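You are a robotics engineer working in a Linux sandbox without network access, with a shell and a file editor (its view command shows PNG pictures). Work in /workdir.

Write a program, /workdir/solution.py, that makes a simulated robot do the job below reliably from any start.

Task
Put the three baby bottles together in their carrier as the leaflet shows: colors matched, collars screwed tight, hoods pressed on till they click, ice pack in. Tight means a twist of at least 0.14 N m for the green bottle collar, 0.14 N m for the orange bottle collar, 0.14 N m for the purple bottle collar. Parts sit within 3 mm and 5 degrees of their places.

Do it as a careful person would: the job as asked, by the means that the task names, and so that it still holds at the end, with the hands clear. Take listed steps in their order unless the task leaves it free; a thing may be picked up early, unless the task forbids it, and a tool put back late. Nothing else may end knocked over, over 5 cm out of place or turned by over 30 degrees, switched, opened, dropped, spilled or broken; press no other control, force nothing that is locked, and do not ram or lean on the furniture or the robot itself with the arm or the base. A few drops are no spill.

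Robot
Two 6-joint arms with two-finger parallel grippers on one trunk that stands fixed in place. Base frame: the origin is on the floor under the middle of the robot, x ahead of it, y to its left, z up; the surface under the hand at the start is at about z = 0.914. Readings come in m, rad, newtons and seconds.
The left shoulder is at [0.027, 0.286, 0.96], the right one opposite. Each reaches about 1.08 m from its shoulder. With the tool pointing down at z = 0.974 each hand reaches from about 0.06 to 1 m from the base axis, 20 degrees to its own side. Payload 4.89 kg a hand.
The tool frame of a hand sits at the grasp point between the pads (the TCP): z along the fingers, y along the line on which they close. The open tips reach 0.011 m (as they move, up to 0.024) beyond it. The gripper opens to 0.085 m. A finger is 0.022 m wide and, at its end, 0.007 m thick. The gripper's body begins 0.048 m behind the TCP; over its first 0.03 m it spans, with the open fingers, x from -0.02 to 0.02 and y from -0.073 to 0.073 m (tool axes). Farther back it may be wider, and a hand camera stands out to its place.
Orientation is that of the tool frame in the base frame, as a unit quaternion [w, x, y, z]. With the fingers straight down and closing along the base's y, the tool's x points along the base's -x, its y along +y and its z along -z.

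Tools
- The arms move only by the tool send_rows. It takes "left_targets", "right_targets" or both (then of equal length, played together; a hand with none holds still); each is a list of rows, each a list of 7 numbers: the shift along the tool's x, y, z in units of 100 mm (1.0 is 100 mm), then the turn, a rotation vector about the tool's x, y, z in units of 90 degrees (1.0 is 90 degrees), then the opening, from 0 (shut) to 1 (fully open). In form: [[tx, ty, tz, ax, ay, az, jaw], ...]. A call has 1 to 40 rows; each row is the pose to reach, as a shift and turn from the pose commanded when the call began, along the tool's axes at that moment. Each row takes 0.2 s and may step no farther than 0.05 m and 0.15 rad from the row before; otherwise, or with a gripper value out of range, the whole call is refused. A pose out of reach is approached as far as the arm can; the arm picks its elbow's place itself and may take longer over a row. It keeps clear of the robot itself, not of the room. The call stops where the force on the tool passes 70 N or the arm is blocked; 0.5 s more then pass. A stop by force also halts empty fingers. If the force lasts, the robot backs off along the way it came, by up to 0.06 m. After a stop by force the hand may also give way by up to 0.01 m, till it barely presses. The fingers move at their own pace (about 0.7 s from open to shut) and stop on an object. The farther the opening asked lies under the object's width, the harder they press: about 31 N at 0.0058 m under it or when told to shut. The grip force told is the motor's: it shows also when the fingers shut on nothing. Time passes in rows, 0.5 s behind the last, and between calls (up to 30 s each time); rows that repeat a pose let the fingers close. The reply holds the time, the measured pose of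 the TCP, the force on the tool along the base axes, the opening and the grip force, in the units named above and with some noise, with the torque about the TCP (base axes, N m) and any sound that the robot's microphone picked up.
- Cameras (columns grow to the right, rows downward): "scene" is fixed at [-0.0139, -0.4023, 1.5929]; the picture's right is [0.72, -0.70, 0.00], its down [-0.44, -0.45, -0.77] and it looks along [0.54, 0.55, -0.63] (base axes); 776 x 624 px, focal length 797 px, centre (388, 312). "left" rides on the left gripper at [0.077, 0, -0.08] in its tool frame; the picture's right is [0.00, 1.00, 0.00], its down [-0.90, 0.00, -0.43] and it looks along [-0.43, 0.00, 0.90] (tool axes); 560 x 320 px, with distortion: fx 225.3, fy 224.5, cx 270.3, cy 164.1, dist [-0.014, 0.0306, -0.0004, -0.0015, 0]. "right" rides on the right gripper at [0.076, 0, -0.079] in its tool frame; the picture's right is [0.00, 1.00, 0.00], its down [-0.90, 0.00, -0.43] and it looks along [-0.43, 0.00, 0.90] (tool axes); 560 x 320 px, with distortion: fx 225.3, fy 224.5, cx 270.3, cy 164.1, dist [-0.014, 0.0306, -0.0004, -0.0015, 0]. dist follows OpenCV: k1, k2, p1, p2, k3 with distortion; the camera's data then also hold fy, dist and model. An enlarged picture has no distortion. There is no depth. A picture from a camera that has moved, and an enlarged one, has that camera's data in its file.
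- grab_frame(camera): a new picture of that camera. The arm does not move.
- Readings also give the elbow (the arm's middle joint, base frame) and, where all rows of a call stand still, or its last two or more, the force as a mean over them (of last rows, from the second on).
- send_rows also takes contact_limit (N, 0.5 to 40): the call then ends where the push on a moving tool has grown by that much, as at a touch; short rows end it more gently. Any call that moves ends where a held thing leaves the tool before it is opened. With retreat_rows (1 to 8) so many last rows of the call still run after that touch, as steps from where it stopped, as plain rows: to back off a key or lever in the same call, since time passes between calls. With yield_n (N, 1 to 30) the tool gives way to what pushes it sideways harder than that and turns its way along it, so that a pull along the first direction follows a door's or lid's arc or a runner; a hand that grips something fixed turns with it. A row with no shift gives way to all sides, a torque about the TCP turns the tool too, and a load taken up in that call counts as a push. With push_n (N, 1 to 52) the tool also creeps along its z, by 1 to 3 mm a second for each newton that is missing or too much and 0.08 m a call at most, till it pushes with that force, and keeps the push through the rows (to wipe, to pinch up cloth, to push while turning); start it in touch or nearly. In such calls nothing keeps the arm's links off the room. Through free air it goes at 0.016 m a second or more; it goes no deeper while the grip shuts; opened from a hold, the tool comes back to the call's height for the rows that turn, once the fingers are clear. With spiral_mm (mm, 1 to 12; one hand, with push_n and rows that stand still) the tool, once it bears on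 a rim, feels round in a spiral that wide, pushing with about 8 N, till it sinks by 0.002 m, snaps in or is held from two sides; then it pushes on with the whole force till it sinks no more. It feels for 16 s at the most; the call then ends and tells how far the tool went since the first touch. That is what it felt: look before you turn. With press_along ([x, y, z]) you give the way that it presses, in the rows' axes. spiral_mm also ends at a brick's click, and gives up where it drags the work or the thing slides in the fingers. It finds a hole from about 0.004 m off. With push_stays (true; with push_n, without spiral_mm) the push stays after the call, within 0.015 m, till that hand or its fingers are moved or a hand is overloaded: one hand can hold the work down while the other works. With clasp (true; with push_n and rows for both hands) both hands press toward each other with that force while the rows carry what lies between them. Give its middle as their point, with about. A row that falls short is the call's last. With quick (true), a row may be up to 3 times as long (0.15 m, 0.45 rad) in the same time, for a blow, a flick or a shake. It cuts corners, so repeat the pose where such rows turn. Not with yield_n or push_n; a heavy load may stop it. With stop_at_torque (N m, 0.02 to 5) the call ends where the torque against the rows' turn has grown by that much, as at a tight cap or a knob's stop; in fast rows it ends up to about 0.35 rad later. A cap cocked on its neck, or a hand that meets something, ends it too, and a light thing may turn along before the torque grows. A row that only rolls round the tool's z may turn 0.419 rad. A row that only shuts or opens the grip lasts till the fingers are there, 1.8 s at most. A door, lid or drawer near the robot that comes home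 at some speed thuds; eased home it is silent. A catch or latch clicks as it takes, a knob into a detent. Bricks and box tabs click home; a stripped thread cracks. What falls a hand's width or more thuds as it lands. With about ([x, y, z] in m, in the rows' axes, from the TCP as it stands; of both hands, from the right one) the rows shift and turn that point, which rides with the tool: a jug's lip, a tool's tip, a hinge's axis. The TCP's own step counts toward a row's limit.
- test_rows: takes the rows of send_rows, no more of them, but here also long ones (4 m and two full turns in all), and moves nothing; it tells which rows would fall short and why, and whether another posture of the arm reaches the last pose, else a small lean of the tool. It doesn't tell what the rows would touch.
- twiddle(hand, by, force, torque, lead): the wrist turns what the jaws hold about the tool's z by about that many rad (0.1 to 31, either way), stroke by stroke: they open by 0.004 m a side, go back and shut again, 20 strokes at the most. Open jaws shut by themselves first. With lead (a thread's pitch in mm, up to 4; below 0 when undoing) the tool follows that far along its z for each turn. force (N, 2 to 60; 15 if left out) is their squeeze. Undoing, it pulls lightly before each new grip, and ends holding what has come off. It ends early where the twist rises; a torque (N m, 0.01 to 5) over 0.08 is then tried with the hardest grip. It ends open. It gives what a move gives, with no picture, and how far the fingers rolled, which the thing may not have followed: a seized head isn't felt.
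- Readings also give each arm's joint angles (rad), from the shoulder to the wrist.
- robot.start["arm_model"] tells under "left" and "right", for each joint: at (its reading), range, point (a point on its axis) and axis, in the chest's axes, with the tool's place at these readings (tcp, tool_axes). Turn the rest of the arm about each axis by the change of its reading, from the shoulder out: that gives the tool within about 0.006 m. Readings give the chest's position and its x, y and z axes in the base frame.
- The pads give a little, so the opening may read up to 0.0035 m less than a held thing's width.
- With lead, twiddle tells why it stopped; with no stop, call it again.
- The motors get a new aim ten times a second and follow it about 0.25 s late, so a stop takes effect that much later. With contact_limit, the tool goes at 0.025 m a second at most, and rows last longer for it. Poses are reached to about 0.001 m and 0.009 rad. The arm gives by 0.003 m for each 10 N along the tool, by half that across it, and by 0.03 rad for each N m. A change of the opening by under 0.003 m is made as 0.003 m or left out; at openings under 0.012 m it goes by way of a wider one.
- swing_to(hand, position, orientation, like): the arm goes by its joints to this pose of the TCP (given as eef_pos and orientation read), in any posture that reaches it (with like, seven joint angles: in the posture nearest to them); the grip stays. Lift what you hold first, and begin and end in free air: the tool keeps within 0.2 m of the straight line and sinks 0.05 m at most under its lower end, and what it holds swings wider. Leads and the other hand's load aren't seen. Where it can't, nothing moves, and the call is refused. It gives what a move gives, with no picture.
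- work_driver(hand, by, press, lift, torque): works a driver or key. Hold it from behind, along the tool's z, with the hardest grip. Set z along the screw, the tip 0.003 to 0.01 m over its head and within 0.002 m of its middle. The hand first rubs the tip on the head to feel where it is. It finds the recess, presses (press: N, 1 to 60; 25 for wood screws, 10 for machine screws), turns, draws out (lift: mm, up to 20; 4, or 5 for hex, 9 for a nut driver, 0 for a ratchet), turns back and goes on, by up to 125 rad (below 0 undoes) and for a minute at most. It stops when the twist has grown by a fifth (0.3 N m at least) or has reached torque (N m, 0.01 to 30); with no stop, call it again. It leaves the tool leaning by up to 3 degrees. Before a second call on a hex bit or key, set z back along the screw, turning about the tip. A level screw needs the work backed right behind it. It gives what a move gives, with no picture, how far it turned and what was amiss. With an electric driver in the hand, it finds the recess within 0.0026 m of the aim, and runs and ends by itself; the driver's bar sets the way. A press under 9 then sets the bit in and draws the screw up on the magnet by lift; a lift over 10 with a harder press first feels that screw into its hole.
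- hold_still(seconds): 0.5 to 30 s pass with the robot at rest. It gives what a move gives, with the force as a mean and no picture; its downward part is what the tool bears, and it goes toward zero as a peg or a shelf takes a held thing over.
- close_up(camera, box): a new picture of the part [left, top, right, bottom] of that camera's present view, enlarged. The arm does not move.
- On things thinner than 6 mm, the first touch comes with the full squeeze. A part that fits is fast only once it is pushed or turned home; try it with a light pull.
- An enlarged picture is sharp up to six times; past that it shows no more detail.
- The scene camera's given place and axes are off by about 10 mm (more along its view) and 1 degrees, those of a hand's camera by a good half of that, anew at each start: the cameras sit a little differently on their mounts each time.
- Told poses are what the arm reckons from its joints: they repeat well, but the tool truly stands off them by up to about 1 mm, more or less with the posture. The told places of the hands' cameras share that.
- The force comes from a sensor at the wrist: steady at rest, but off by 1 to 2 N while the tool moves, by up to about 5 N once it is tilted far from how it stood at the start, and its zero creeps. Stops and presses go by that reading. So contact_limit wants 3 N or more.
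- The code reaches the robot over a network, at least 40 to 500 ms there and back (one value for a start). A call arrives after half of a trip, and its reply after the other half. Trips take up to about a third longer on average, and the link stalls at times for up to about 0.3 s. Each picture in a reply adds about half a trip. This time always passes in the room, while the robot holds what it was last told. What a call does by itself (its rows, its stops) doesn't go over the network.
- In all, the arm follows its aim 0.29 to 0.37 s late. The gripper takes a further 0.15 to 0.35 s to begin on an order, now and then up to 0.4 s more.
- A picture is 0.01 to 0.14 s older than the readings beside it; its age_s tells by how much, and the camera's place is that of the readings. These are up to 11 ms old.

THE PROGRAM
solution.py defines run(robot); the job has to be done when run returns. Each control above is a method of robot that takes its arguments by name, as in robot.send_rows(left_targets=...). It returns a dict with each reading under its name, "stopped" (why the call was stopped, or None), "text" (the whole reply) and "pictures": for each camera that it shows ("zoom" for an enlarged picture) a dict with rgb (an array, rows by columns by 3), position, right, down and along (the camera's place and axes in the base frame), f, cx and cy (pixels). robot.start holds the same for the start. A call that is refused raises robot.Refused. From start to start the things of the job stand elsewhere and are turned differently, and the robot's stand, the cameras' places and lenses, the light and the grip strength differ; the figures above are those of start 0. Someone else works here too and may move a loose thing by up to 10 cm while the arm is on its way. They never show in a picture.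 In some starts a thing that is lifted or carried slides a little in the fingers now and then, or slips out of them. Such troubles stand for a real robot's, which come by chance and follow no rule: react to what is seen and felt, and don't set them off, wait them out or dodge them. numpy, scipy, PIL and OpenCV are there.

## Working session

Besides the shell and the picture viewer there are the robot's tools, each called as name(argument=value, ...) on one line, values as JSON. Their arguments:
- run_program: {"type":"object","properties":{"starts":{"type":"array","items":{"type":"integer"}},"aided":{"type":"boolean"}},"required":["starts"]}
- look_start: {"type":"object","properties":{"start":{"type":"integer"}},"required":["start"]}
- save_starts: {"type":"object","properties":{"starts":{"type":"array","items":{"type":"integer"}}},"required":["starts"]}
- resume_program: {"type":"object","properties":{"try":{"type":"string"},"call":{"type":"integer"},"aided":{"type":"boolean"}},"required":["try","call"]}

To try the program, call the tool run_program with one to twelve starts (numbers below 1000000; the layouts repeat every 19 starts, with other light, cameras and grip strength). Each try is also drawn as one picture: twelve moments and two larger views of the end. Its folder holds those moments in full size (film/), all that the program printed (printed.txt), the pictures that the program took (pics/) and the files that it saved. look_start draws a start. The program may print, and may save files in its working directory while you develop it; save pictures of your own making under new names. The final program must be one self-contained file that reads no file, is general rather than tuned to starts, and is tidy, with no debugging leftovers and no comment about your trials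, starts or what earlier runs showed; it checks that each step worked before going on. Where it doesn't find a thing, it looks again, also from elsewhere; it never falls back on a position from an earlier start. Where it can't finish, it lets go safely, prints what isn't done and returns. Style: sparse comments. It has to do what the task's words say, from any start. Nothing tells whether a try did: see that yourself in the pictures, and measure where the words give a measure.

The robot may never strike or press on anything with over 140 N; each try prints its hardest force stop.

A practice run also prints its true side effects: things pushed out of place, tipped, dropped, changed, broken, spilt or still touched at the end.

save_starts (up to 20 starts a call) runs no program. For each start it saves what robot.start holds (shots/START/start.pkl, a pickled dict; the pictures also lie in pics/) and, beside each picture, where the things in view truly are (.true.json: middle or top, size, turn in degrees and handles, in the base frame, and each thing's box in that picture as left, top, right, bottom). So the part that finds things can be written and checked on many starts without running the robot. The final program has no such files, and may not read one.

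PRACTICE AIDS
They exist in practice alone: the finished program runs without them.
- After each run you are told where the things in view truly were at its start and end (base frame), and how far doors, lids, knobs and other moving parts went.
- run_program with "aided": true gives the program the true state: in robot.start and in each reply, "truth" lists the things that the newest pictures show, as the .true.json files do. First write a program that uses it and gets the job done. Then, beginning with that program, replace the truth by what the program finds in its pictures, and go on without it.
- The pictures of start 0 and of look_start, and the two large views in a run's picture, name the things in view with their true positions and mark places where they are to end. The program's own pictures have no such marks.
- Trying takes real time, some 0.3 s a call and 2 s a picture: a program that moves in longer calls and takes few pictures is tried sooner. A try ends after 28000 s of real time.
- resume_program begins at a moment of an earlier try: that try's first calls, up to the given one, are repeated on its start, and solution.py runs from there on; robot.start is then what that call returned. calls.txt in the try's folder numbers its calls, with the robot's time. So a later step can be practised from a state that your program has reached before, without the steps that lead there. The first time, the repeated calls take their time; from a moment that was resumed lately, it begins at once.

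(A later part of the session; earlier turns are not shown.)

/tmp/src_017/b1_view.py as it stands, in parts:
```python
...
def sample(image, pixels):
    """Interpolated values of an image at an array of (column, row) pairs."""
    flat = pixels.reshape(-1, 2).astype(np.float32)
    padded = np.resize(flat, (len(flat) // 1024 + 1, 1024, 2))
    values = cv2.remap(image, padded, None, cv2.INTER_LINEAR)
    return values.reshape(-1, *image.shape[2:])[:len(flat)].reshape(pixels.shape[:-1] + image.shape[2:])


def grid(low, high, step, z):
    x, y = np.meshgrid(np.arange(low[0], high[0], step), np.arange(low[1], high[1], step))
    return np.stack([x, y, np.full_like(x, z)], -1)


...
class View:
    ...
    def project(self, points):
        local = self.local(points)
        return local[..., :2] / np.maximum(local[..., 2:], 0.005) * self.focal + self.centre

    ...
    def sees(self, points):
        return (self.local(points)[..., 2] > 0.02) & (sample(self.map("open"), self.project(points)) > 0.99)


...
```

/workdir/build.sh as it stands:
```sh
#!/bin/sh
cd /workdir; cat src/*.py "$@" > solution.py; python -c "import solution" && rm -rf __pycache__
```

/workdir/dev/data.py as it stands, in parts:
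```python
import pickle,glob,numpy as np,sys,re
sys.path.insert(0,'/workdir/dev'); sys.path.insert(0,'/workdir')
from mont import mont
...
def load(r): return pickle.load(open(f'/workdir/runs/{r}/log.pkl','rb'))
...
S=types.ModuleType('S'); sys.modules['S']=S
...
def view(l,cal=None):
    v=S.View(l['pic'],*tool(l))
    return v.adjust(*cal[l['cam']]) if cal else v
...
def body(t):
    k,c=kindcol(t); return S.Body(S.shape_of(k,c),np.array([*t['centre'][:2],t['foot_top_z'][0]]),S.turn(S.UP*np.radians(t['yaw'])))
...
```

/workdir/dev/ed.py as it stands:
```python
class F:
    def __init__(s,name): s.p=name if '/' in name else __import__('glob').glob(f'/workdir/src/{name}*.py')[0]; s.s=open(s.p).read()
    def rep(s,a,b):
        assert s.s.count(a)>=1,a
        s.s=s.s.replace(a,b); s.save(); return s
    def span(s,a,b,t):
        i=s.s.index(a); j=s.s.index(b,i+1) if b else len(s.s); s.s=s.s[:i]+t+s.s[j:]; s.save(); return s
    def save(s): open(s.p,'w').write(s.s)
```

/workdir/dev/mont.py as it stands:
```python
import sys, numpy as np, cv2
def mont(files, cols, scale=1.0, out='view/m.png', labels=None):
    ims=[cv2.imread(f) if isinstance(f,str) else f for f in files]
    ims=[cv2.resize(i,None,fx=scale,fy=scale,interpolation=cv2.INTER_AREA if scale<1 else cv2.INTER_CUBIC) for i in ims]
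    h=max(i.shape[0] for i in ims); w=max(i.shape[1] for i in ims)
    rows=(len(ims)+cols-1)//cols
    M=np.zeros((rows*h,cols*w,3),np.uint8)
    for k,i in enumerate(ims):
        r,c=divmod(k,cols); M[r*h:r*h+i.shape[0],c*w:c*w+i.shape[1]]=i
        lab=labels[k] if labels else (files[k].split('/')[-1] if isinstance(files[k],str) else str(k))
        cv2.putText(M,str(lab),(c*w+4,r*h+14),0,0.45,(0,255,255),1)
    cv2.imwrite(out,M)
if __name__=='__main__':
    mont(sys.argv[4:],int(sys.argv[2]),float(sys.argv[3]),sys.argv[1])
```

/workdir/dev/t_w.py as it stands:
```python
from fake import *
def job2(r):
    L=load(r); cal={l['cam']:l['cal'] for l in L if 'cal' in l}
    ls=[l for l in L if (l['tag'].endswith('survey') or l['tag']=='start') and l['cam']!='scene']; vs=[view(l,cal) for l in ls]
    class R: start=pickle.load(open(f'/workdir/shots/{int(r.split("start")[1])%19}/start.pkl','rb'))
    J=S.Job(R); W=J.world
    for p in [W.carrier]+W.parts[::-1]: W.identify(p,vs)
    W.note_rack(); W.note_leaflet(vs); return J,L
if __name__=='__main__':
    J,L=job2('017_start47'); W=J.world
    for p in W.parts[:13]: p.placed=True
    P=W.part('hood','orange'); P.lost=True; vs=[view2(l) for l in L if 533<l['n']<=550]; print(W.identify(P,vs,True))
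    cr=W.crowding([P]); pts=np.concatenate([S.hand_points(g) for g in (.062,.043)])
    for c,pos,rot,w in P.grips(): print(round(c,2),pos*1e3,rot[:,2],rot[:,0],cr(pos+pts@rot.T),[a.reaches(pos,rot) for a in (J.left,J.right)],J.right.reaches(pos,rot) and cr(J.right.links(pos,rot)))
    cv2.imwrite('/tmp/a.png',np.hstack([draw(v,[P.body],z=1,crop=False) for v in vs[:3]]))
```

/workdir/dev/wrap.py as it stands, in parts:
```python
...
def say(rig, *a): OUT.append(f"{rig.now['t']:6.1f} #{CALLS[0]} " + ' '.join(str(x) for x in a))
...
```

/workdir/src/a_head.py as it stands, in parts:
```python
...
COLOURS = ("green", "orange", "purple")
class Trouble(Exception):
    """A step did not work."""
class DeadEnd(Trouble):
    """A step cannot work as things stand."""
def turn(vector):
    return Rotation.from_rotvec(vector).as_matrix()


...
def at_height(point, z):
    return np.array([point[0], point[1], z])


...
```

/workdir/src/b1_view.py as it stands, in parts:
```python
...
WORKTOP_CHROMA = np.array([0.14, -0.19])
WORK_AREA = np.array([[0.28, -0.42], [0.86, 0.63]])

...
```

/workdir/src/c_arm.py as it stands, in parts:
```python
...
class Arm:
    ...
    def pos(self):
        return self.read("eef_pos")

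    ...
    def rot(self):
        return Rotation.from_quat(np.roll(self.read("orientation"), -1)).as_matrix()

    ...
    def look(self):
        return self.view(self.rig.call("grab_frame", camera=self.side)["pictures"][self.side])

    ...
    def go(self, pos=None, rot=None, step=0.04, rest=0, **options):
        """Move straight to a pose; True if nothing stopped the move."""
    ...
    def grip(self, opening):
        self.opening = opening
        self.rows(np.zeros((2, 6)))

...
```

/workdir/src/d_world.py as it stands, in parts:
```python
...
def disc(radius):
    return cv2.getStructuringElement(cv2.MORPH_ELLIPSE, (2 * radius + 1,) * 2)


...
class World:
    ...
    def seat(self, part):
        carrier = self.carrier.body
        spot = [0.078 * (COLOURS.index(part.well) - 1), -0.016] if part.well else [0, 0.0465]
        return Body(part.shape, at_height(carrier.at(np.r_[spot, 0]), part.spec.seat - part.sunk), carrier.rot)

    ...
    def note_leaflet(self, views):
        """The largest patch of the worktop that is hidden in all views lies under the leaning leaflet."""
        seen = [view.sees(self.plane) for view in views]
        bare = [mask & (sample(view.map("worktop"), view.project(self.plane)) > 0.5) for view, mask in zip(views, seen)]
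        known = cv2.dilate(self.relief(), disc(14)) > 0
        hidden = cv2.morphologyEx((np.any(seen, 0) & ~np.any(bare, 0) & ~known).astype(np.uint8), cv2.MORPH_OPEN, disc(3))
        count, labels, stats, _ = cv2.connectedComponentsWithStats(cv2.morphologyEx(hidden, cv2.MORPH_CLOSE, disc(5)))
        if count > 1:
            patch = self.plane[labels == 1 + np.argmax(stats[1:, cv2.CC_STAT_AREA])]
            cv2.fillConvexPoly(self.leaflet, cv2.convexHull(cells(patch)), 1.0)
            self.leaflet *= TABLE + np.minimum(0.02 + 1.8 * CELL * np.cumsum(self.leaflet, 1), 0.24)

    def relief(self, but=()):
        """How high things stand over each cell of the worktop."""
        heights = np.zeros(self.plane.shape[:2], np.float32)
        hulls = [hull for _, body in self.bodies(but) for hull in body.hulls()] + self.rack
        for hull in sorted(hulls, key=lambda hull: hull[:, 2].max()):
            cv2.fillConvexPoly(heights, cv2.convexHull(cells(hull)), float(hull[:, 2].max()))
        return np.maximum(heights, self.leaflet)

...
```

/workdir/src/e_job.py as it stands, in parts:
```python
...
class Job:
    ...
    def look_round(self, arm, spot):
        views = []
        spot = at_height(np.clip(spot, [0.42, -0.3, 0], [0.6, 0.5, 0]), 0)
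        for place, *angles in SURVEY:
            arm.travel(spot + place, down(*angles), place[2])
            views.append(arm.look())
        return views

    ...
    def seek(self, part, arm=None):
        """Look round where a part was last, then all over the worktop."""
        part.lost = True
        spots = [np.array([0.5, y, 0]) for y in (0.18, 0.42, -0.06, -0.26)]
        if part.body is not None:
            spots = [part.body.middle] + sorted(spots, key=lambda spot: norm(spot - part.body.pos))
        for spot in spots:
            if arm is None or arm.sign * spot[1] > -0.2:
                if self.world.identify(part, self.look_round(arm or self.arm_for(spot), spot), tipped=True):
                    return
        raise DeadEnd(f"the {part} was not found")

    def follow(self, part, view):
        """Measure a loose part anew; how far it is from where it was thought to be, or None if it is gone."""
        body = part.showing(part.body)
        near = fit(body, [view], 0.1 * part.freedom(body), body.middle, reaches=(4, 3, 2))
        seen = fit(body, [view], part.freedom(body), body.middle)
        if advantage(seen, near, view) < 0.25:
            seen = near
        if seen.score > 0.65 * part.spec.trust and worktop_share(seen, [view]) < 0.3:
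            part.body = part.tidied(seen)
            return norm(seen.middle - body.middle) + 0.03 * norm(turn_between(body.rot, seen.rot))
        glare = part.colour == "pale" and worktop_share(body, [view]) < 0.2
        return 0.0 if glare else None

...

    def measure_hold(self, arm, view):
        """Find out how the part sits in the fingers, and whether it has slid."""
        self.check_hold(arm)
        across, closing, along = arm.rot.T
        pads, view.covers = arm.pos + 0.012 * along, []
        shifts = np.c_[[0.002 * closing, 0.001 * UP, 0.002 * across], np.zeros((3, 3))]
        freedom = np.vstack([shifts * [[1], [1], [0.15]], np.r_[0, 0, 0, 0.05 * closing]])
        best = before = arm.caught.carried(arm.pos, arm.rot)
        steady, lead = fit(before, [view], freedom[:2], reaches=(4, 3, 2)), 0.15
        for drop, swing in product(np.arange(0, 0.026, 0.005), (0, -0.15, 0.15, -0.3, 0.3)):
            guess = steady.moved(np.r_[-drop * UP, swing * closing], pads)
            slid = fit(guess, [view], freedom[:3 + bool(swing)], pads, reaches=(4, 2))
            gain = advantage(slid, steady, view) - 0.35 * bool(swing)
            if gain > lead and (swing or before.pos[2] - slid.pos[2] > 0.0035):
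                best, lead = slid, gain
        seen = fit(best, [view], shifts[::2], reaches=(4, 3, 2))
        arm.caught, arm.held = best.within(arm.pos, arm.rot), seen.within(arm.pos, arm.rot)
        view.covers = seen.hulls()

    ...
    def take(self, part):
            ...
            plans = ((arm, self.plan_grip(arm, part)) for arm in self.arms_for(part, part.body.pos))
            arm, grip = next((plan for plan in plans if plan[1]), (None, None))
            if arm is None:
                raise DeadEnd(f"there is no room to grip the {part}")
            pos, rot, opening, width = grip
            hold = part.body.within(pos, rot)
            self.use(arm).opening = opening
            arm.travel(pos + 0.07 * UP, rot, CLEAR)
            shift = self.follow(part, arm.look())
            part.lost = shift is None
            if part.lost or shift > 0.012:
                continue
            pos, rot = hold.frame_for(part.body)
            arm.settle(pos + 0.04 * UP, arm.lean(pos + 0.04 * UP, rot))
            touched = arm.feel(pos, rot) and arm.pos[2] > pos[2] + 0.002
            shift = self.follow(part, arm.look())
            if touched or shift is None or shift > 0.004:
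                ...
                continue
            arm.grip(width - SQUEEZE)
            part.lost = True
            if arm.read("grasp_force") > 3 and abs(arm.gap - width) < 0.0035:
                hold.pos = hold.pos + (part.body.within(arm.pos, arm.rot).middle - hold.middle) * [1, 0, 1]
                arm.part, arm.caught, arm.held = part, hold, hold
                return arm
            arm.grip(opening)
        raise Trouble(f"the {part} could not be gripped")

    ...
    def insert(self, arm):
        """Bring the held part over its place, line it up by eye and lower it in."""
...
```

View /tmp/a.png

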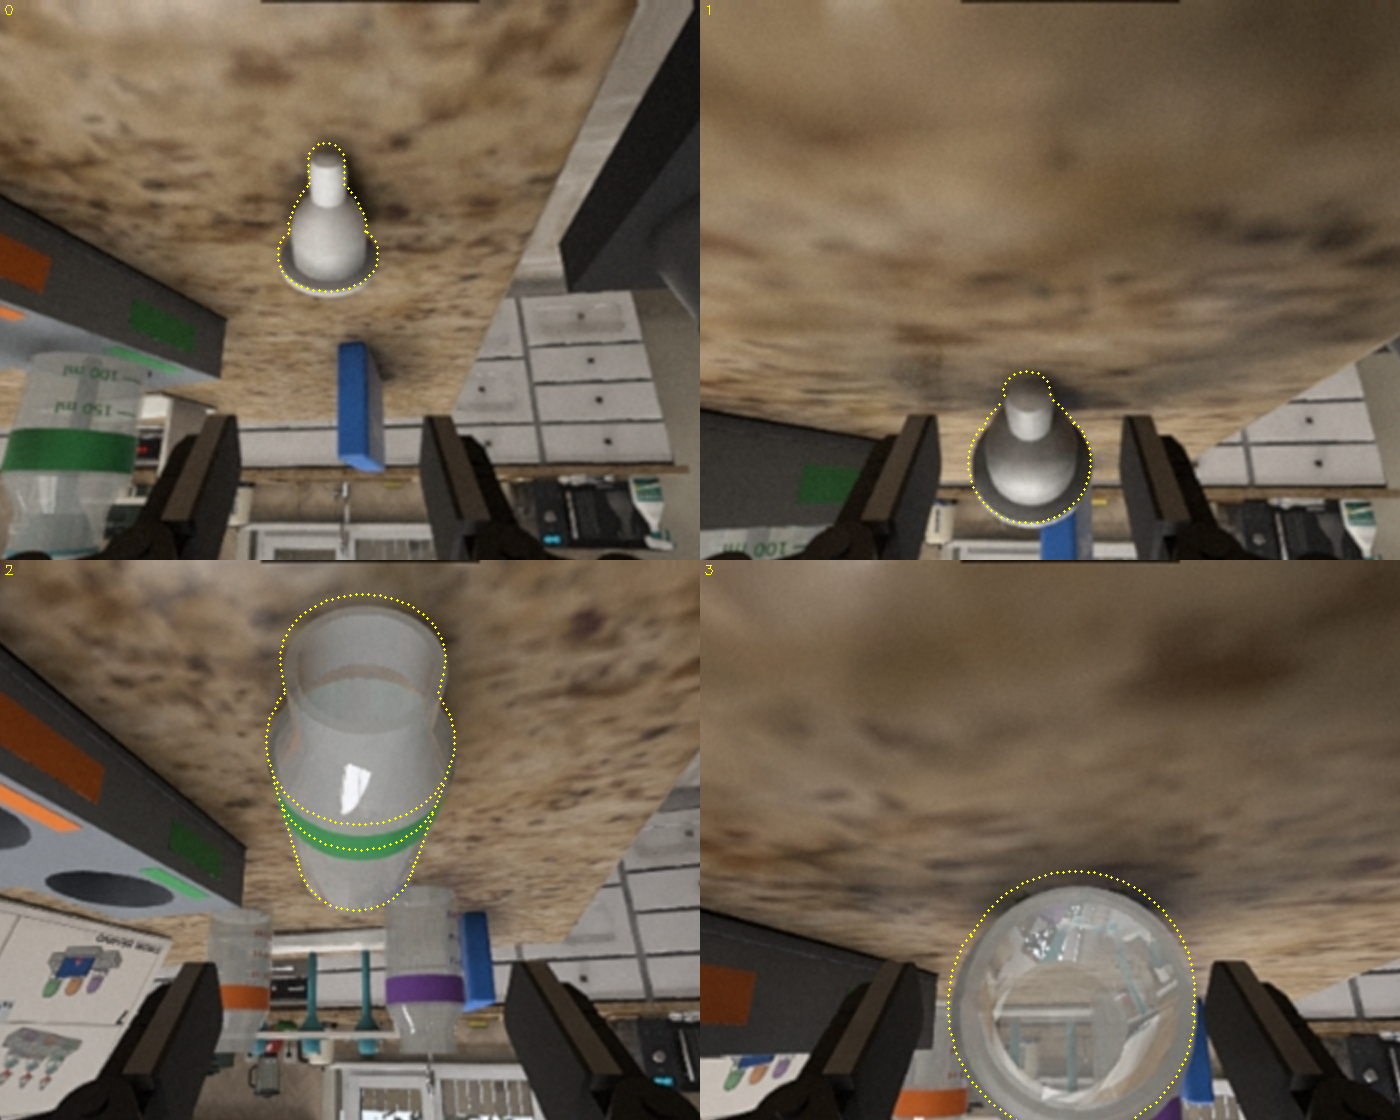

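```bash
cd /workdir/dev && cat > /tmp/t.py <<'EOF'
import sys; sys.path.insert(0,'/workdir/dev')
from data import *
ims=[]
for r,n0,n1 in (('018_start52',2100,2170),('018_start54',0,30)):
    L=load(r); cal={l['cam']:l['cal'] for l in L if 'cal' in l}
    vs=[view(l,cal) for l in L if l['cam']!='scene' and (n0<=l['n']<=n1 or l['n']<25)]
    G=S.grid((.2,-.9),(1.05,.9),.002,S.TABLE); acc=[]
    for v in vs:
        c=S.sample(v.rgb,v.project(G)).astype(np.float32); c[~v.sees(G)]=np.nan; acc.append(c)
    m=np.nan_to_num(np.nanmedian(acc,0)).astype(np.uint8)[...,::-1].transpose(1,0,2)[::-1,::-1].copy()
    for y in np.arange(-.8,.9,.2): cv2.putText(m,'%.1f'%y,(int((.9-y)/.002)-10,420),0,.4,(0,255,255))
    for x in np.arange(.3,1.05,.1): cv2.putText(m,'%.1f'%x,(0,int((1.05-x)/.002)+4),0,.4,(0,255,255))
    ims.append(m)
mont(ims,1,out='/tmp/a.png')
EOF
python /tmp/t.py 2>/dev/null; grep -A4 "DROPPING ice" ../runs/018_start5[024]/trace.txt | cut -c10-170; grep -B3 "DROPPING ice" ../runs/018_start52/trace.txt | cut -c1-170
```

```text
18_start50/trace.txt:1193.1 #733    DROPPING ice pack
18_start50/trace.txt-1195.1 #734    ! send_rows rows<grip<rise None ['heard: thud, thud, thud']
18_start50/trace.txt-1219.2 #751 identify ice pack False False False
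18_start50/trace.txt-1238.2 #766 identify ice pack False False False
18_start50/trace.txt-1259.3 #779 identify ice pack False False False

18_start52/trace.txt:4048.3 #2249    DROPPING ice pack
18_start52/trace.txt-4050.3 #2250    ! send_rows rows<grip<rise None ['heard: thud, thud']
18_start52/trace.txt-4052.7 #2251    ! hold_still let_go<install<<module> None ['heard: thud']
18_start52/trace.txt-4078.9 #2267 identify ice pack False False False
18_start52/trace.txt-4102.5 #2282 identify ice pack False False False

18_start54/trace.txt:3491.5 #2058    DROPPING ice pack
18_start54/trace.txt-3493.6 #2059    ! send_rows rows<grip<rise None ['heard: thud']
18_start54/trace.txt-3519.9 #2076 identify ice pack True [416.5 216.3 923.6] tilt 90 score 0.79 err [ 1.5 -2.7 -0.4] true tilt 90
18_start54/trace.txt-3529.7 #2082 follow ice pack shift 4.4 0.88 err [ 1.6  1.4 -0.4] true tilt 90
18_start54/trace.txt-3537.3 #2087 follow ice pack shift 3.4 0.60 err [ 3.4  4.3 -0.4] true tilt 90
4034.6 #2242 follow ice pack shift 0.8 0.88 err [-0.2 -0.1  0.5] true tilt 0
4042.8 #2247 follow ice pack shift 0.7 0.88 err [-0.  -0.7  0.5] true tilt 0
4045.7 #2248 take ice pack left gap 0.02 26.6 yaw -1.53 lean 0
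4048.3 #2249    DROPPING ice pack
```

View /tmp/a.png

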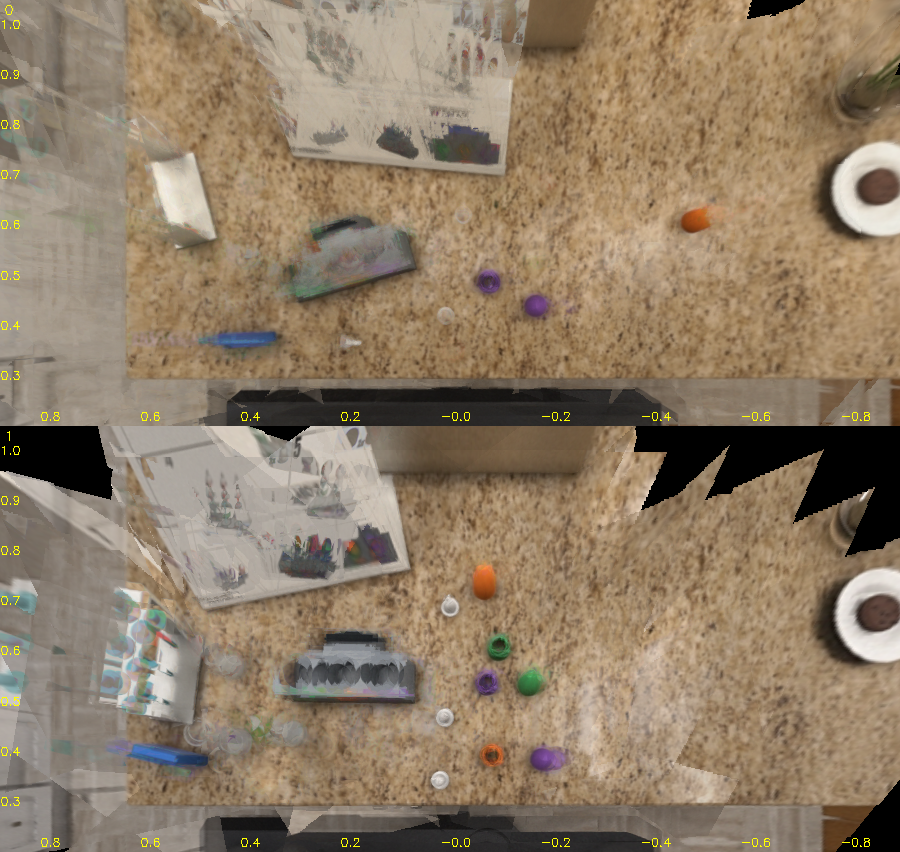

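```bash
cd /workdir && cat > /tmp/e.py <<'EOF'
import sys; sys.path.insert(0,'/workdir/dev')
from ed import F
F('b1').rep("[[0.28, -0.42], [0.86, 0.63]]","[[0.28, -0.72], [0.9, 0.63]]")
d=F('d_')
d.rep("        known = cv2.dilate(self.relief(), disc(14)) > 0\n","        known = (cv2.dilate(self.relief(), disc(14)) > 0) | (self.plane[..., 1] < -0.42)\n")
e=F('e_')
e.rep("[0.42, -0.3, 0], [0.6, 0.5, 0]","[0.42, -0.52, 0], [0.62, 0.5, 0]")
e.rep("(0.18, 0.42, -0.06, -0.26)","(0.18, 0.42, -0.06, -0.28, -0.5)")
e.span("    def follow(self","        body = part.showing",'''    def follow(self, part, arm):
        """Measure a loose part anew; how far it is from where it was thought to be, or None if it is gone."""
        if arm.rot[2, 2] > -0.92:  # the camera would look too flatly along the worktop
            return 0.0
        view = arm.look()
''')
e.rep("self.follow(part, arm.look())","self.follow(part, arm)")
e.rep('''raise Trouble(f"the {part} could not be gripped")''','''raise DeadEnd(f"the {part} could not be gripped")''')
EOF
python /tmp/e.py; cat > dev/drop.py <<'EOF'
_take, _insert = Job.take, Job.insert
DROP = {}
KS = ('bottle', 'vent', 'nipple', 'collar', 'hood')
def take(self, part):
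    global rng
    if not DROP:
        rng = np.random.default_rng(int(abs(self.world.carrier.body.pos[0]) * 1e6))
        for k in KS: DROP[(k, COLOURS[rng.integers(3)])] = True
    return _take(self, part)
def insert(self, arm):
    part = arm.part
    if DROP.get((part.kind, part.well)):
        DROP[(part.kind, part.well)] = False
        to = at_height(self.world.seat(part).pos, arm.pos[2])
        arm.go(arm.pos + rng.uniform(.25, .6) * (to - arm.pos), arm.rot @ turn(rng.normal(0, .2, 3) * [1, 1, 0]))
        o = arm.opening; say(self.rig, '   DROPPING', part, arm.pos * 1e3); arm.grip(0.07); arm.opening = o
        raise Trouble('dropped on purpose')
    _insert(self, arm)
Job.take, Job.insert = take, insert
EOF
sed -i 's/and not (n_ in ())//' dev/wrap.py; ./build.sh dev/wrap.py dev/drop.py; cd dev; python fake.py 13 | grep -c NONE; cat > /tmp/t.py <<'EOF'
import sys; sys.path.insert(0,'/workdir/dev')
from t_w import *
ims=[]
for d in sorted(glob.glob('/workdir/runs/01[78]*')):
    J,L=job2(d.split('/')[-1]); W=J.world; rel=W.relief()
    ims.append(cv2.applyColorMap(np.clip((rel-.914)*1000,0,255).astype(np.uint8),cv2.COLORMAP_JET).transpose(1,0,2)[::-2,::-2]); print(sum(p.lost for p in W.parts),end=' ')
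mont(ims,4,out='/tmp/a.png')
EOF
python /tmp/t.py
```

```text
0
0 0 0 0 0 0 0 0 0 0 0 0 0 0 0 0 
```

View /tmp/a.png

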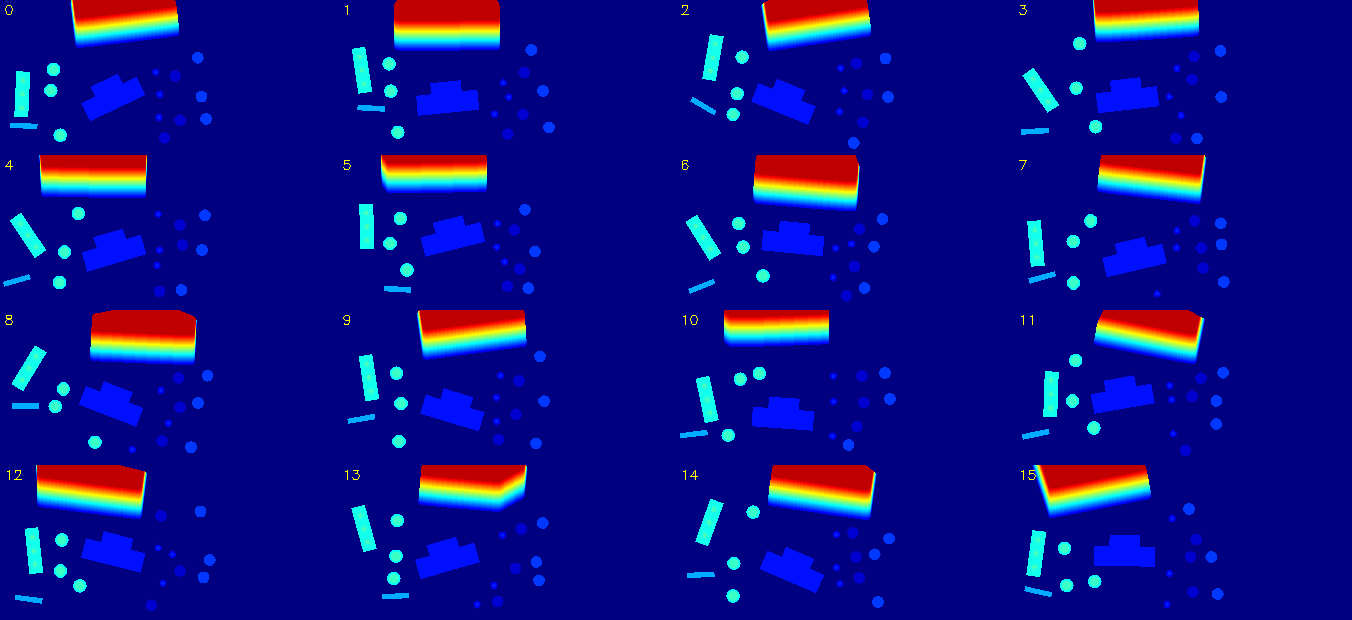

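run_program(starts=[55,56,57,58,59,60], aided=true)

```text
start 55: the program ran to its end; ended at 2260 s after 1392 calls; force stops 0; side effects: none; picture: runs/019_start55/film.png
truly, at the start (base frame, m): bottle carrier middle [0.472, 0.175, 0.932], turned -78.0 degrees; green travel bottle middle [0.52, 0.366, 0.969], turned -71.0 degrees; vent tube middle [0.5, 0.498, 0.977], turned -89.0 degrees; bottle nipple middle [0.434, -0.01, 0.934], turned -73.0 degrees; orange travel bottle middle [0.642, 0.311, 0.969], turned -74.0 degrees; vent tube middle [0.555, 0.499, 0.977], turned -89.0 degrees; bottle nipple middle [0.539, -0.023, 0.934], turned -103.0 degrees; purple travel bottle middle [0.428, 0.358, 0.969], turned -90.0 degrees; vent tube middle [0.61, 0.501, 0.977], turned -89.0 degrees; bottle nipple middle [0.613, -0.004, 0.934], turned -89.0 degrees; ice pack middle [0.369, 0.496, 0.951], turned -97.0 degrees; green bottle collar middle [0.603, -0.084, 0.924], turned -101.0 degrees; green bottle hood middle [0.519, -0.157, 0.937], turned -97.0 degrees; orange bottle collar middle [0.439, -0.113, 0.924], turned -85.0 degrees; orange bottle hood middle [0.728, -0.088, 0.937], turned -117.0 degrees; purple bottle collar middle [0.512, -0.092, 0.924], turned -84.0 degrees
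truly, at the end (base frame, m): bottle carrier middle [0.472, 0.175, 0.932], turned -78.0 degrees; green travel bottle middle [0.44, 0.247, 0.975], turned -61.0 degrees; vent tube middle [0.471, 0.095, 0.994], turned -87.0 degrees; bottle nipple middle [0.434, -0.01, 0.934], turned -73.0 degrees; orange travel bottle middle [0.455, 0.172, 0.975], turned -12.0 degrees; vent tube middle [0.567, 0.359, 0.926], turned 173.0 degrees; bottle nipple middle [0.569, 0.26, 0.934], turned 63.0 degrees; purple travel bottle middle [0.471, 0.095, 0.975], turned -123.0 degrees; vent tube middle [0.456, 0.172, 0.994], turned -58.0 degrees; ice pack middle [0.517, 0.186, 0.957], turned 102.0 degrees; green bottle collar middle [0.603, -0.084, 0.924], turned -101.0 degrees; green bottle hood middle [0.519, -0.157, 0.937], turned -97.0 degrees; orange bottle collar middle [0.627, 0.211, 0.924], turned 169.0 degrees; orange bottle hood middle [0.728, -0.088, 0.937], turned -117.0 degrees; purple bottle collar middle [0.471, 0.095, 1.03], turned -21.0 degrees; purple bottle hood middle [0.471, 0.095, 1.058], turned -77.0 degrees
purple bottle: dropped on purpose
green vent: dropped on purpose
green vent: the hand cannot bring the green vent to its place
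green vent: the hand cannot bring the green vent to its place
orange nipple: dropped on purpose
orange collar: dropped on purpose
orange collar: the orange collar did not stay in its place
orange collar: the orange collar did not stay in its place
orange collar: the orange collar did not go into its place
Not done: green vent (the green vent could not be gripped)
Not done: green nipple (not reached)
Not done: green collar (not reached)
Not done: orange collar (it could not be put in its place)
Not done: green hood (not reached)
Not done: orange hood (not reached)
real 3372 cpu 64 sim 2260.2 calls 1392

start 56: the program ran to its end; ended at 1423 s after 879 calls; force stops 0; side effects: none; picture: runs/019_start56/film.png
truly, at the start (base frame, m): bottle carrier middle [0.488, 0.193, 0.932], turned -80.0 degrees; green travel bottle middle [0.53, 0.383, 0.969], turned -79.0 degrees; vent tube middle [0.614, 0.538, 0.977], turned -117.0 degrees; bottle nipple middle [0.325, 0.082, 0.934], turned -96.0 degrees; orange travel bottle middle [0.613, 0.378, 0.969], turned -64.0 degrees; vent tube middle [0.663, 0.513, 0.977], turned -117.0 degrees; bottle nipple middle [0.54, -0.026, 0.934], turned -84.0 degrees; purple travel bottle middle [0.389, 0.414, 0.969], turned -61.0 degrees; vent tube middle [0.711, 0.488, 0.977], turned -117.0 degrees; bottle nipple middle [0.596, 0.0, 0.934], turned -86.0 degrees; ice pack middle [0.391, 0.525, 0.951], turned -75.0 degrees; green bottle collar middle [0.613, -0.09, 0.924], turned -99.0 degrees; green bottle hood middle [0.534, -0.201, 0.937], turned -116.0 degrees; orange bottle collar middle [0.379, -0.029, 0.924], turned -82.0 degrees; orange bottle hood middle [0.696, -0.134, 0.937], turned -79.0 degrees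; purple bottle collar middle [0.536, -0.096, 0.924], turned -80.0 degrees
truly, at the end (base frame, m): bottle carrier middle [0.488, 0.193, 0.932], turned -80.0 degrees; green travel bottle middle [0.459, 0.266, 0.975], turned -9.0 degrees; vent tube middle [0.472, 0.191, 0.994], turned -117.0 degrees; bottle nipple middle [0.325, 0.082, 0.934], turned -96.0 degrees; orange travel bottle middle [0.472, 0.19, 0.975], turned -14.0 degrees; vent tube middle [0.459, 0.266, 0.994], turned -107.0 degrees; purple travel bottle middle [0.484, 0.113, 0.975], turned -127.0 degrees; vent tube middle [0.511, 0.347, 0.926], turned 7.0 degrees; bottle nipple middle [0.697, 0.063, 0.925], turned 179.0 degrees; ice pack middle [0.531, 0.204, 0.972], turned 100.0 degrees; green bottle collar middle [0.613, -0.09, 0.924], turned -99.0 degrees; green bottle hood middle [0.534, -0.201, 0.937], turned -116.0 degrees; orange bottle collar middle [0.472, 0.19, 1.03], turned -69.0 degrees; orange bottle hood middle [0.472, 0.19, 1.058], turned -69.0 degrees; purple bottle collar middle [0.536, -0.096, 0.924], turned -80.0 degrees; purple bottle hood middle [0.35, -0.157, 0.937], turned -89.0 degrees
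green bottle: dropped on purpose
purple vent: dropped on purpose
green nipple: dropped on purpose
Not done: purple vent (the purple vent could not be gripped)
Not done: green nipple (there is no room to grip the green nipple)
Not done: purple nipple (not reached)
Not done: green collar (not reached)
Not done: purple collar (not reached)
Not done: green hood (not reached)
Not done: purple hood (not reached)
real 1897 cpu 46 sim 1423.0 calls 879

start 57: the program ran to its end; ended at 1520 s after 819 calls; force stops 0; side effects: tb vent on the floor; picture: runs/019_start57/film.png
truly, at the start (base frame, m): bottle carrier middle [0.525, 0.189, 0.932], turned -65.0 degrees; green travel bottle middle [0.539, 0.429, 0.969], turned -109.0 degrees; vent tube middle [0.471, 0.545, 0.977], turned -92.0 degrees; bottle nipple middle [0.431, -0.004, 0.934], turned -91.0 degrees; orange travel bottle middle [0.624, 0.418, 0.969], turned -95.0 degrees; vent tube middle [0.525, 0.543, 0.977], turned -92.0 degrees; bottle nipple middle [0.523, -0.008, 0.934], turned -101.0 degrees; purple travel bottle middle [0.361, 0.391, 0.969], turned -80.0 degrees; vent tube middle [0.58, 0.541, 0.977], turned -92.0 degrees; bottle nipple middle [0.612, 0.008, 0.934], turned -77.0 degrees; ice pack middle [0.399, 0.537, 0.951], turned -93.0 degrees; green bottle collar middle [0.597, -0.07, 0.924], turned -92.0 degrees; green bottle hood middle [0.515, -0.175, 0.937], turned -84.0 degrees; orange bottle collar middle [0.349, -0.026, 0.924], turned -94.0 degrees; orange bottle hood middle [0.67, -0.16, 0.937], turned -113.0 degrees; purple bottle collar middle [0.42, -0.09, 0.924], turned -123.0 degrees
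truly, at the end (base frame, m): bottle carrier middle [0.525, 0.188, 0.932], turned -65.0 degrees; green travel bottle middle [0.475, 0.252, 0.975], turned -79.0 degrees; vent tube middle [0.544, 0.11, 0.994], turned -68.0 degrees; orange travel bottle middle [0.511, 0.18, 0.975], turned 34.0 degrees; vent tube middle [0.51, 0.18, 0.994], turned -73.0 degrees; bottle nipple middle [0.523, -0.008, 0.934], turned -101.0 degrees; purple travel bottle middle [0.544, 0.111, 0.975], turned -99.0 degrees; bottle nipple middle [0.74, -0.001, 0.939], turned -63.0 degrees; ice pack middle [0.566, 0.209, 0.957], turned 115.0 degrees; green bottle collar middle [0.597, -0.07, 0.924], turned -92.0 degrees; green bottle hood middle [0.515, -0.175, 0.937], turned -84.0 degrees; orange bottle collar middle [0.511, 0.18, 1.03], turned -73.0 degrees; orange bottle hood middle [0.511, 0.18, 1.058], turned -87.0 degrees; purple bottle collar middle [0.42, -0.09, 0.924], turned -123.0 degrees; purple bottle hood middle [0.426, -0.193, 0.937], turned -58.0 degrees; vent drying stand middle [0.525, 0.543, 0.963], turned -92.0 degrees
orange bottle: dropped on purpose
green vent: dropped on purpose
green vent: the green vent did not stay in its place
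purple nipple: dropped on purpose
Not done: green vent (the green vent could not be gripped)
Not done: green nipple (not reached)
Not done: purple nipple (there is no room to grip the purple nipple)
Not done: green collar (not reached)
Not done: purple collar (not reached)
Not done: green hood (not reached)
Not done: purple hood (not reached)
real 2084 cpu 39 sim 1519.7 calls 819

start 58: the program ran to its end; ended at 1354 s after 719 calls; force stops 0; side effects: tb hood green on the floor; tb bottle purple on the floor; picture: runs/019_start58/film.png
truly, at the start (base frame, m): bottle carrier middle [0.512, 0.196, 0.932], turned -84.0 degrees; green travel bottle middle [0.535, 0.421, 0.969], turned -102.0 degrees; vent tube middle [0.565, 0.529, 0.977], turned -81.0 degrees; bottle nipple middle [0.445, 0.005, 0.934], turned -99.0 degrees; orange travel bottle middle [0.645, 0.427, 0.969], turned -95.0 degrees; vent tube middle [0.619, 0.537, 0.977], turned -81.0 degrees; bottle nipple middle [0.512, -0.051, 0.934], turned -109.0 degrees; purple travel bottle middle [0.371, 0.392, 0.969], turned -77.0 degrees; vent tube middle [0.674, 0.545, 0.977], turned -81.0 degrees; bottle nipple middle [0.569, -0.029, 0.934], turned -78.0 degrees; ice pack middle [0.468, 0.499, 0.951], turned -93.0 degrees; green bottle collar middle [0.611, -0.113, 0.924], turned -60.0 degrees; green bottle hood middle [0.538, -0.189, 0.937], turned -76.0 degrees; orange bottle collar middle [0.366, -0.047, 0.924], turned -60.0 degrees; orange bottle hood middle [0.7, -0.141, 0.937], turned -96.0 degrees; purple bottle collar middle [0.444, -0.108, 0.924], turned -101.0 degrees
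truly, at the end (base frame, m): bottle carrier middle [0.512, 0.196, 0.932], turned -84.0 degrees; green travel bottle middle [0.486, 0.272, 0.975], turned -108.0 degrees; vent tube middle [0.494, 0.194, 0.994], turned -83.0 degrees; bottle nipple middle [0.487, 0.272, 1.052], turned -81.0 degrees; orange travel bottle middle [0.494, 0.194, 0.975], turned -142.0 degrees; vent tube middle [0.619, 0.537, 0.977], turned -81.0 degrees; purple travel bottle middle [0.25, 0.393, 0.026], turned -57.0 degrees; vent tube middle [0.487, 0.273, 0.994], turned -90.0 degrees; bottle nipple middle [0.569, -0.029, 0.934], turned -78.0 degrees; ice pack middle [0.557, 0.202, 0.957], turned 95.0 degrees; green bottle collar middle [0.486, 0.272, 1.03], turned -56.0 degrees; orange bottle collar middle [0.494, 0.194, 1.03], turned -57.0 degrees; orange bottle hood middle [0.494, 0.194, 1.058], turned -90.0 degrees; purple bottle collar middle [0.444, -0.108, 0.924], turned -101.0 degrees; purple bottle hood middle [0.391, -0.212, 0.937], turned -55.0 degrees; vent drying stand middle [0.619, 0.537, 0.963], turned -81.0 degrees
purple bottle: dropped on purpose
green nipple: dropped on purpose
green hood: dropped on purpose
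Not done: purple bottle (there is no room to grip the purple bottle)
Not done: purple vent (not reached)
Not done: purple nipple (not reached)
Not done: purple collar (not reached)
Not done: green hood (the green hood was not found)
Not done: purple hood (not reached)
real 1920 cpu 35 sim 1353.8 calls 719

start 59: the program ran to its end; ended at 4292 s after 3029 calls; force stops 0; side effects: none; picture: runs/019_start59/film.png
truly, at the start (base frame, m): bottle carrier middle [0.503, 0.172, 0.932], turned -79.0 degrees; green travel bottle middle [0.532, 0.395, 0.969], turned -77.0 degrees; vent tube middle [0.499, 0.536, 0.977], turned -111.0 degrees; bottle nipple middle [0.338, 0.124, 0.934], turned -128.0 degrees; orange travel bottle middle [0.668, 0.353, 0.969], turned -74.0 degrees; vent tube middle [0.55, 0.516, 0.977], turned -111.0 degrees; bottle nipple middle [0.541, -0.003, 0.934], turned -119.0 degrees; purple travel bottle middle [0.412, 0.354, 0.969], turned -84.0 degrees; vent tube middle [0.602, 0.496, 0.977], turned -111.0 degrees; bottle nipple middle [0.622, -0.035, 0.934], turned -102.0 degrees; ice pack middle [0.416, 0.557, 0.951], turned -99.0 degrees; green bottle collar middle [0.605, -0.113, 0.924], turned -94.0 degrees; green bottle hood middle [0.508, -0.203, 0.937], turned -72.0 degrees; orange bottle collar middle [0.457, -0.087, 0.924], turned -99.0 degrees; orange bottle hood middle [0.598, -0.212, 0.937], turned -83.0 degrees; purple bottle collar middle [0.529, -0.088, 0.924], turned -104.0 degrees
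truly, at the end (base frame, m): bottle carrier middle [0.502, 0.169, 0.932], turned -79.0 degrees; green travel bottle middle [0.471, 0.242, 0.975], turned -64.0 degrees; vent tube middle [0.535, 0.406, 0.926], turned -112.0 degrees; orange travel bottle middle [0.485, 0.167, 0.975], turned -111.0 degrees; vent tube middle [0.484, 0.166, 0.994], turned -104.0 degrees; bottle nipple middle [0.47, 0.246, 1.063], turned -43.0 degrees; purple travel bottle middle [0.5, 0.089, 0.975], turned -116.0 degrees; vent tube middle [0.469, 0.246, 1.005], turned -57.0 degrees; bottle nipple middle [0.62, -0.033, 0.934], turned -101.0 degrees; ice pack middle [0.548, 0.178, 0.957], turned 101.0 degrees; green bottle collar middle [0.469, 0.246, 1.04], turned -25.0 degrees; green bottle hood middle [0.508, -0.203, 0.937], turned -72.0 degrees; orange bottle collar middle [0.485, 0.167, 1.03], turned -81.0 degrees; orange bottle hood middle [0.485, 0.167, 1.058], turned -65.0 degrees; purple bottle collar middle [0.529, -0.088, 0.924], turned -104.0 degrees; purple bottle hood middle [0.36, -0.064, 0.937], turned -112.0 degrees
green bottle: dropped on purpose
purple vent: dropped on purpose
purple vent: the hand fell short
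purple vent: the hand fell short
purple vent: the hand fell short
purple vent: the hand fell short
purple vent: the hand fell short
purple vent: the hand fell short
purple vent: the hand fell short
purple vent: the hand fell short
purple vent: the hand fell short
purple vent: the hand fell short
purple vent: the hand fell short
green collar: dropped on purpose
green collar: the green collar did not go into its place
green collar: the green collar did not go into its place
green collar: the green collar did not go into its place
green collar: the green collar did not go into its place
green collar: it keeps turning
green collar: it keeps turning
green collar: it keeps turning
green collar: it keeps turning
green collar: it keeps turning
green collar: it keeps turning
orange hood: dropped on purpose
Not done: purple vent (it could not be put in its place)
Not done: purple nipple (not reached)
Not done: green collar (it did not come tight)
Not done: purple collar (not reached)
Not done: green hood (not reached)
Not done: purple hood (not reached)
real 12834 cpu 55 sim 4292.0 calls 3029

start 60: the program ran to its end; ended at 1561 s after 958 calls; force stops 0; side effects: none; picture: runs/019_start60/film.png
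truly, at the start (base frame, m): bottle carrier middle [0.506, 0.194, 0.932], turned -112.0 degrees; green travel bottle middle [0.527, 0.387, 0.969], turned -91.0 degrees; vent tube middle [0.616, 0.493, 0.977], turned -100.0 degrees; bottle nipple middle [0.453, -0.023, 0.934], turned -117.0 degrees; orange travel bottle middle [0.672, 0.367, 0.969], turned -70.0 degrees; vent tube middle [0.671, 0.484, 0.977], turned -100.0 degrees; bottle nipple middle [0.536, -0.041, 0.934], turned -63.0 degrees; purple travel bottle middle [0.444, 0.403, 0.969], turned -125.0 degrees; vent tube middle [0.725, 0.475, 0.977], turned -100.0 degrees; bottle nipple middle [0.626, -0.027, 0.934], turned -94.0 degrees; ice pack middle [0.476, 0.522, 0.951], turned -121.0 degrees; green bottle collar middle [0.646, -0.09, 0.924], turned -83.0 degrees; green bottle hood middle [0.512, -0.217, 0.937], turned -107.0 degrees; orange bottle collar middle [0.41, -0.117, 0.924], turned -83.0 degrees; orange bottle hood middle [0.665, -0.206, 0.937], turned -101.0 degrees; purple bottle collar middle [0.522, -0.134, 0.924], turned -101.0 degrees
truly, at the end (base frame, m): bottle carrier middle [0.506, 0.194, 0.932], turned -112.0 degrees; green travel bottle middle [0.521, 0.273, 0.975], turned -128.0 degrees; vent tube middle [0.52, 0.272, 0.994], turned -138.0 degrees; bottle nipple middle [0.453, -0.023, 0.934], turned -117.0 degrees; orange travel bottle middle [0.606, 0.194, 0.939], turned -14.0 degrees; vent tube middle [0.671, 0.484, 0.977], turned -100.0 degrees; purple travel bottle middle [0.461, 0.129, 0.975], turned -148.0 degrees; vent tube middle [0.636, 0.349, 0.926], turned 22.0 degrees; bottle nipple middle [0.626, -0.027, 0.934], turned -94.0 degrees; ice pack middle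 [0.549, 0.178, 0.957], turned 68.0 degrees; green bottle collar middle [0.521, 0.273, 1.03], turned -79.0 degrees; green bottle hood middle [0.521, 0.273, 1.058], turned -129.0 degrees; orange bottle collar middle [0.41, -0.117, 0.924], turned -83.0 degrees; orange bottle hood middle [0.665, -0.206, 0.937], turned -101.0 degrees; purple bottle collar middle [0.522, -0.134, 0.924], turned -101.0 degrees; purple bottle hood middle [0.329, -0.079, 0.937], turned -91.0 degrees
orange bottle: dropped on purpose
purple vent: dropped on purpose
purple vent: the hand cannot bring the purple vent to its place
purple vent: the hand cannot bring the purple vent to its place
purple vent: the hand cannot bring the purple vent to its place
purple vent: the hand cannot bring the purple vent to its place
purple vent: the hand cannot bring the purple vent to its place
purple vent: the hand cannot bring the purple vent to its place
purple vent: the hand cannot bring the purple vent to its place
purple vent: the hand cannot bring the purple vent to its place
purple vent: the hand cannot bring the purple vent to its place
purple vent: the hand cannot bring the purple vent to its place
purple vent: the hand cannot bring the purple vent to its place
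Not done: orange bottle (the orange bottle could not be gripped)
Not done: orange vent (not reached)
Not done: purple vent (it could not be put in its place)
Not done: orange nipple (not reached)
Not done: purple nipple (not reached)
Not done: orange collar (not reached)
Not done: purple collar (not reached)
Not done: orange hood (not reached)
Not done: purple hood (not reached)
real 1968 cpu 53 sim 1560.8 calls 958
```

```bash
cd /workdir; t(){ sed 's/  */ /g; s/measure_hold/mh/; s/true tilt/tt/' | cut -c1-140; }; tail -14 runs/019_start56/trace.txt | t; echo; grep -A9 "take green vent" runs/019_start59/trace.txt | t | head -12; grep -A26 "DROPPING purple vent" runs/019_start59/trace.txt | t
```

```text
1334.4 #827 mh [-0.4 -1.2 2.3] pitch -0.0 0.40 err [ 0.7 -1.2 0.6] tt 0
1341.8 #831 lower short -0.3 yaw 0.00 F [-0.6 -0.1 1.9]
1346.2 #835 confirm orange hood err [ 0.2 -1.4 0.6] tt 0
1363.7 #842 ! send_rows rows<press None ['heard: snap']
1364.7 #843 press orange hood
1374.2 #850 follow ice pack shift 1.1 0.89 err [0.5 0.5 0.5] tt 0
1380.0 #854 follow ice pack shift 0.8 0.85 err [ 1. -0.1 0.5] tt 0
1382.0 #855 take ice pack left gap 0.02 20.7 yaw -1.31 lean 0
1385.5 #858 mh [-39.9 0.5 42.3] pitch -0.0 0.70 err [ 1.2 -1. 0.3] tt 1
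1394.3 #863 mh [-40.7 -0.9 42.3] pitch 0.0 0.79 err [0.5 1.9 0.1] tt 1
1396.2 #865 mh [-42. -1. 45.8] pitch 0.0 0.75 err [ 0. 3.3 -3. ] tt 1
1402.0 #869 lower short 111.8 yaw 1.57 F [ 0.1 -0.6 -0.9]
1409.0 #870 lower short -2.0 yaw 1.57 F [ 0.8 -0.5 0.8]
1413.8 #874 confirm ice pack err [ 1.6 -2.3 -15.5] tt 18

 326.8 #223 take green vent left gap 0.0152 17.4 yaw -0.00 lean 0
 329.6 #226 mh [ 0.3 -0.4 63.6] pitch -0.0 0.63 err [-0.8 -0.2 -0. ] tt 0
 332.5 #228 mh [ 0.4 -0.1 63.6] pitch -0.0 0.77 err [-1.3 -0.5 0.4] tt 0
 334.1 #230 mh [ 0.5 -0.1 63.6] pitch -0.0 0.69 err [-1.4 -0.3 0.3] tt 0
 342.3 #233 lower short -0.2 yaw -0.00 F [-0.2 -0.2 1.9]
 346.6 #237 confirm green vent err [-1.7 1. 0.6] tt 0
 351.9 #241 follow orange vent shift 0.8 0.87 err [-1.2 0.1 0.6] tt 0
 358.7 #246 follow orange vent shift 0.2 0.89 err [-1.3 0.2 0.6] tt 0
 360.7 #247 take orange vent left gap 0.0152 18.1 yaw 0.01 lean 0
 363.6 #250 mh [ 0.1 -0.4 62.9] pitch -0.0 0.56 err [-1.1 0.3 0.1] tt 0
 400.9 #276 DROPPING purple vent [ 499.5 374. 1187.4]
 402.8 #277 ! send_rows rows<grip<insert None ['heard: thud']
 425.5 #294 identify purple vent True [533.5 406.1 925.6] tilt 81 score 0.82 err [-1.5 0.1 -0.4] tt 81
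 439.0 #300 ! send_rows rows<go<move None ['right hand out of reach, approached as far as the arm can: row 6 (row 6: the arm would meet the 
 440.8 #301 ! send_rows rows<go<move None ['right hand out of reach, approached as far as the arm can: row 1 (row 1: the arm would meet the 
 440.8 #301 TROUBLE in take the hand fell short
 442.0 #302 ! send_rows rows<go<move None ['right hand out of reach, approached as far as the arm can: row 1 (row 1: the arm would meet the 
 442.9 #303 ! send_rows rows<go<move None ['right hand out of reach, approached as far as the arm can: row 1 (row 1: the arm would meet the 
 442.9 #303 TROUBLE in take the hand fell short
 444.1 #304 ! send_rows rows<go<move None ['right hand out of reach, approached as far as the arm can: row 1 (row 1: the arm would meet the 
 445.0 #305 ! send_rows rows<go<move None ['right hand out of reach, approached as far as the arm can: row 1 (row 1: the arm would meet the 
 445.0 #305 TROUBLE in take the hand fell short
 446.2 #306 ! send_rows rows<go<move None ['right hand out of reach, approached as far as the arm can: row 1 (row 1: the arm would meet the 
 447.1 #307 ! send_rows rows<go<move None ['right hand out of reach, approached as far as the arm can: row 1 (row 1: the arm would meet the 
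 447.1 #307 TROUBLE in take the hand fell short
 448.3 #308 ! send_rows rows<go<move None ['right hand out of reach, approached as far as the arm can: row 1 (row 1: the arm would meet the 
 449.2 #309 ! send_rows rows<go<move None ['right hand out of reach, approached as far as the arm can: row 1 (row 1: the arm would meet the 
 449.2 #309 TROUBLE in take the hand fell short
 450.4 #310 ! send_rows rows<go<move None ['right hand out of reach, approached as far as the arm can: row 1 (row 1: the arm would meet the 
 451.4 #311 ! send_rows rows<go<move None ['right hand out of reach, approached as far as the arm can: row 1 (row 1: the arm would meet the 
 451.4 #311 TROUBLE in take the hand fell short
 452.5 #312 ! send_rows rows<go<move None ['right hand out of reach, approached as far as the arm can: row 1 (row 1: the arm would meet the 
 453.4 #313 ! send_rows rows<go<move None ['right hand out of reach, approached as far as the arm can: row 1 (row 1: the arm would meet the 
 453.4 #313 TROUBLE in take the hand fell short
 454.6 #314 ! send_rows rows<go<move None ['right hand out of reach, approached as far as the arm can: row 1 (row 1: the arm would meet the 
 455.6 #315 ! send_rows rows<go<move None ['right hand out of reach, approached as far as the arm can: row 1 (row 1: the arm would meet the 
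 455.6 #315 TROUBLE in take the hand fell short
```

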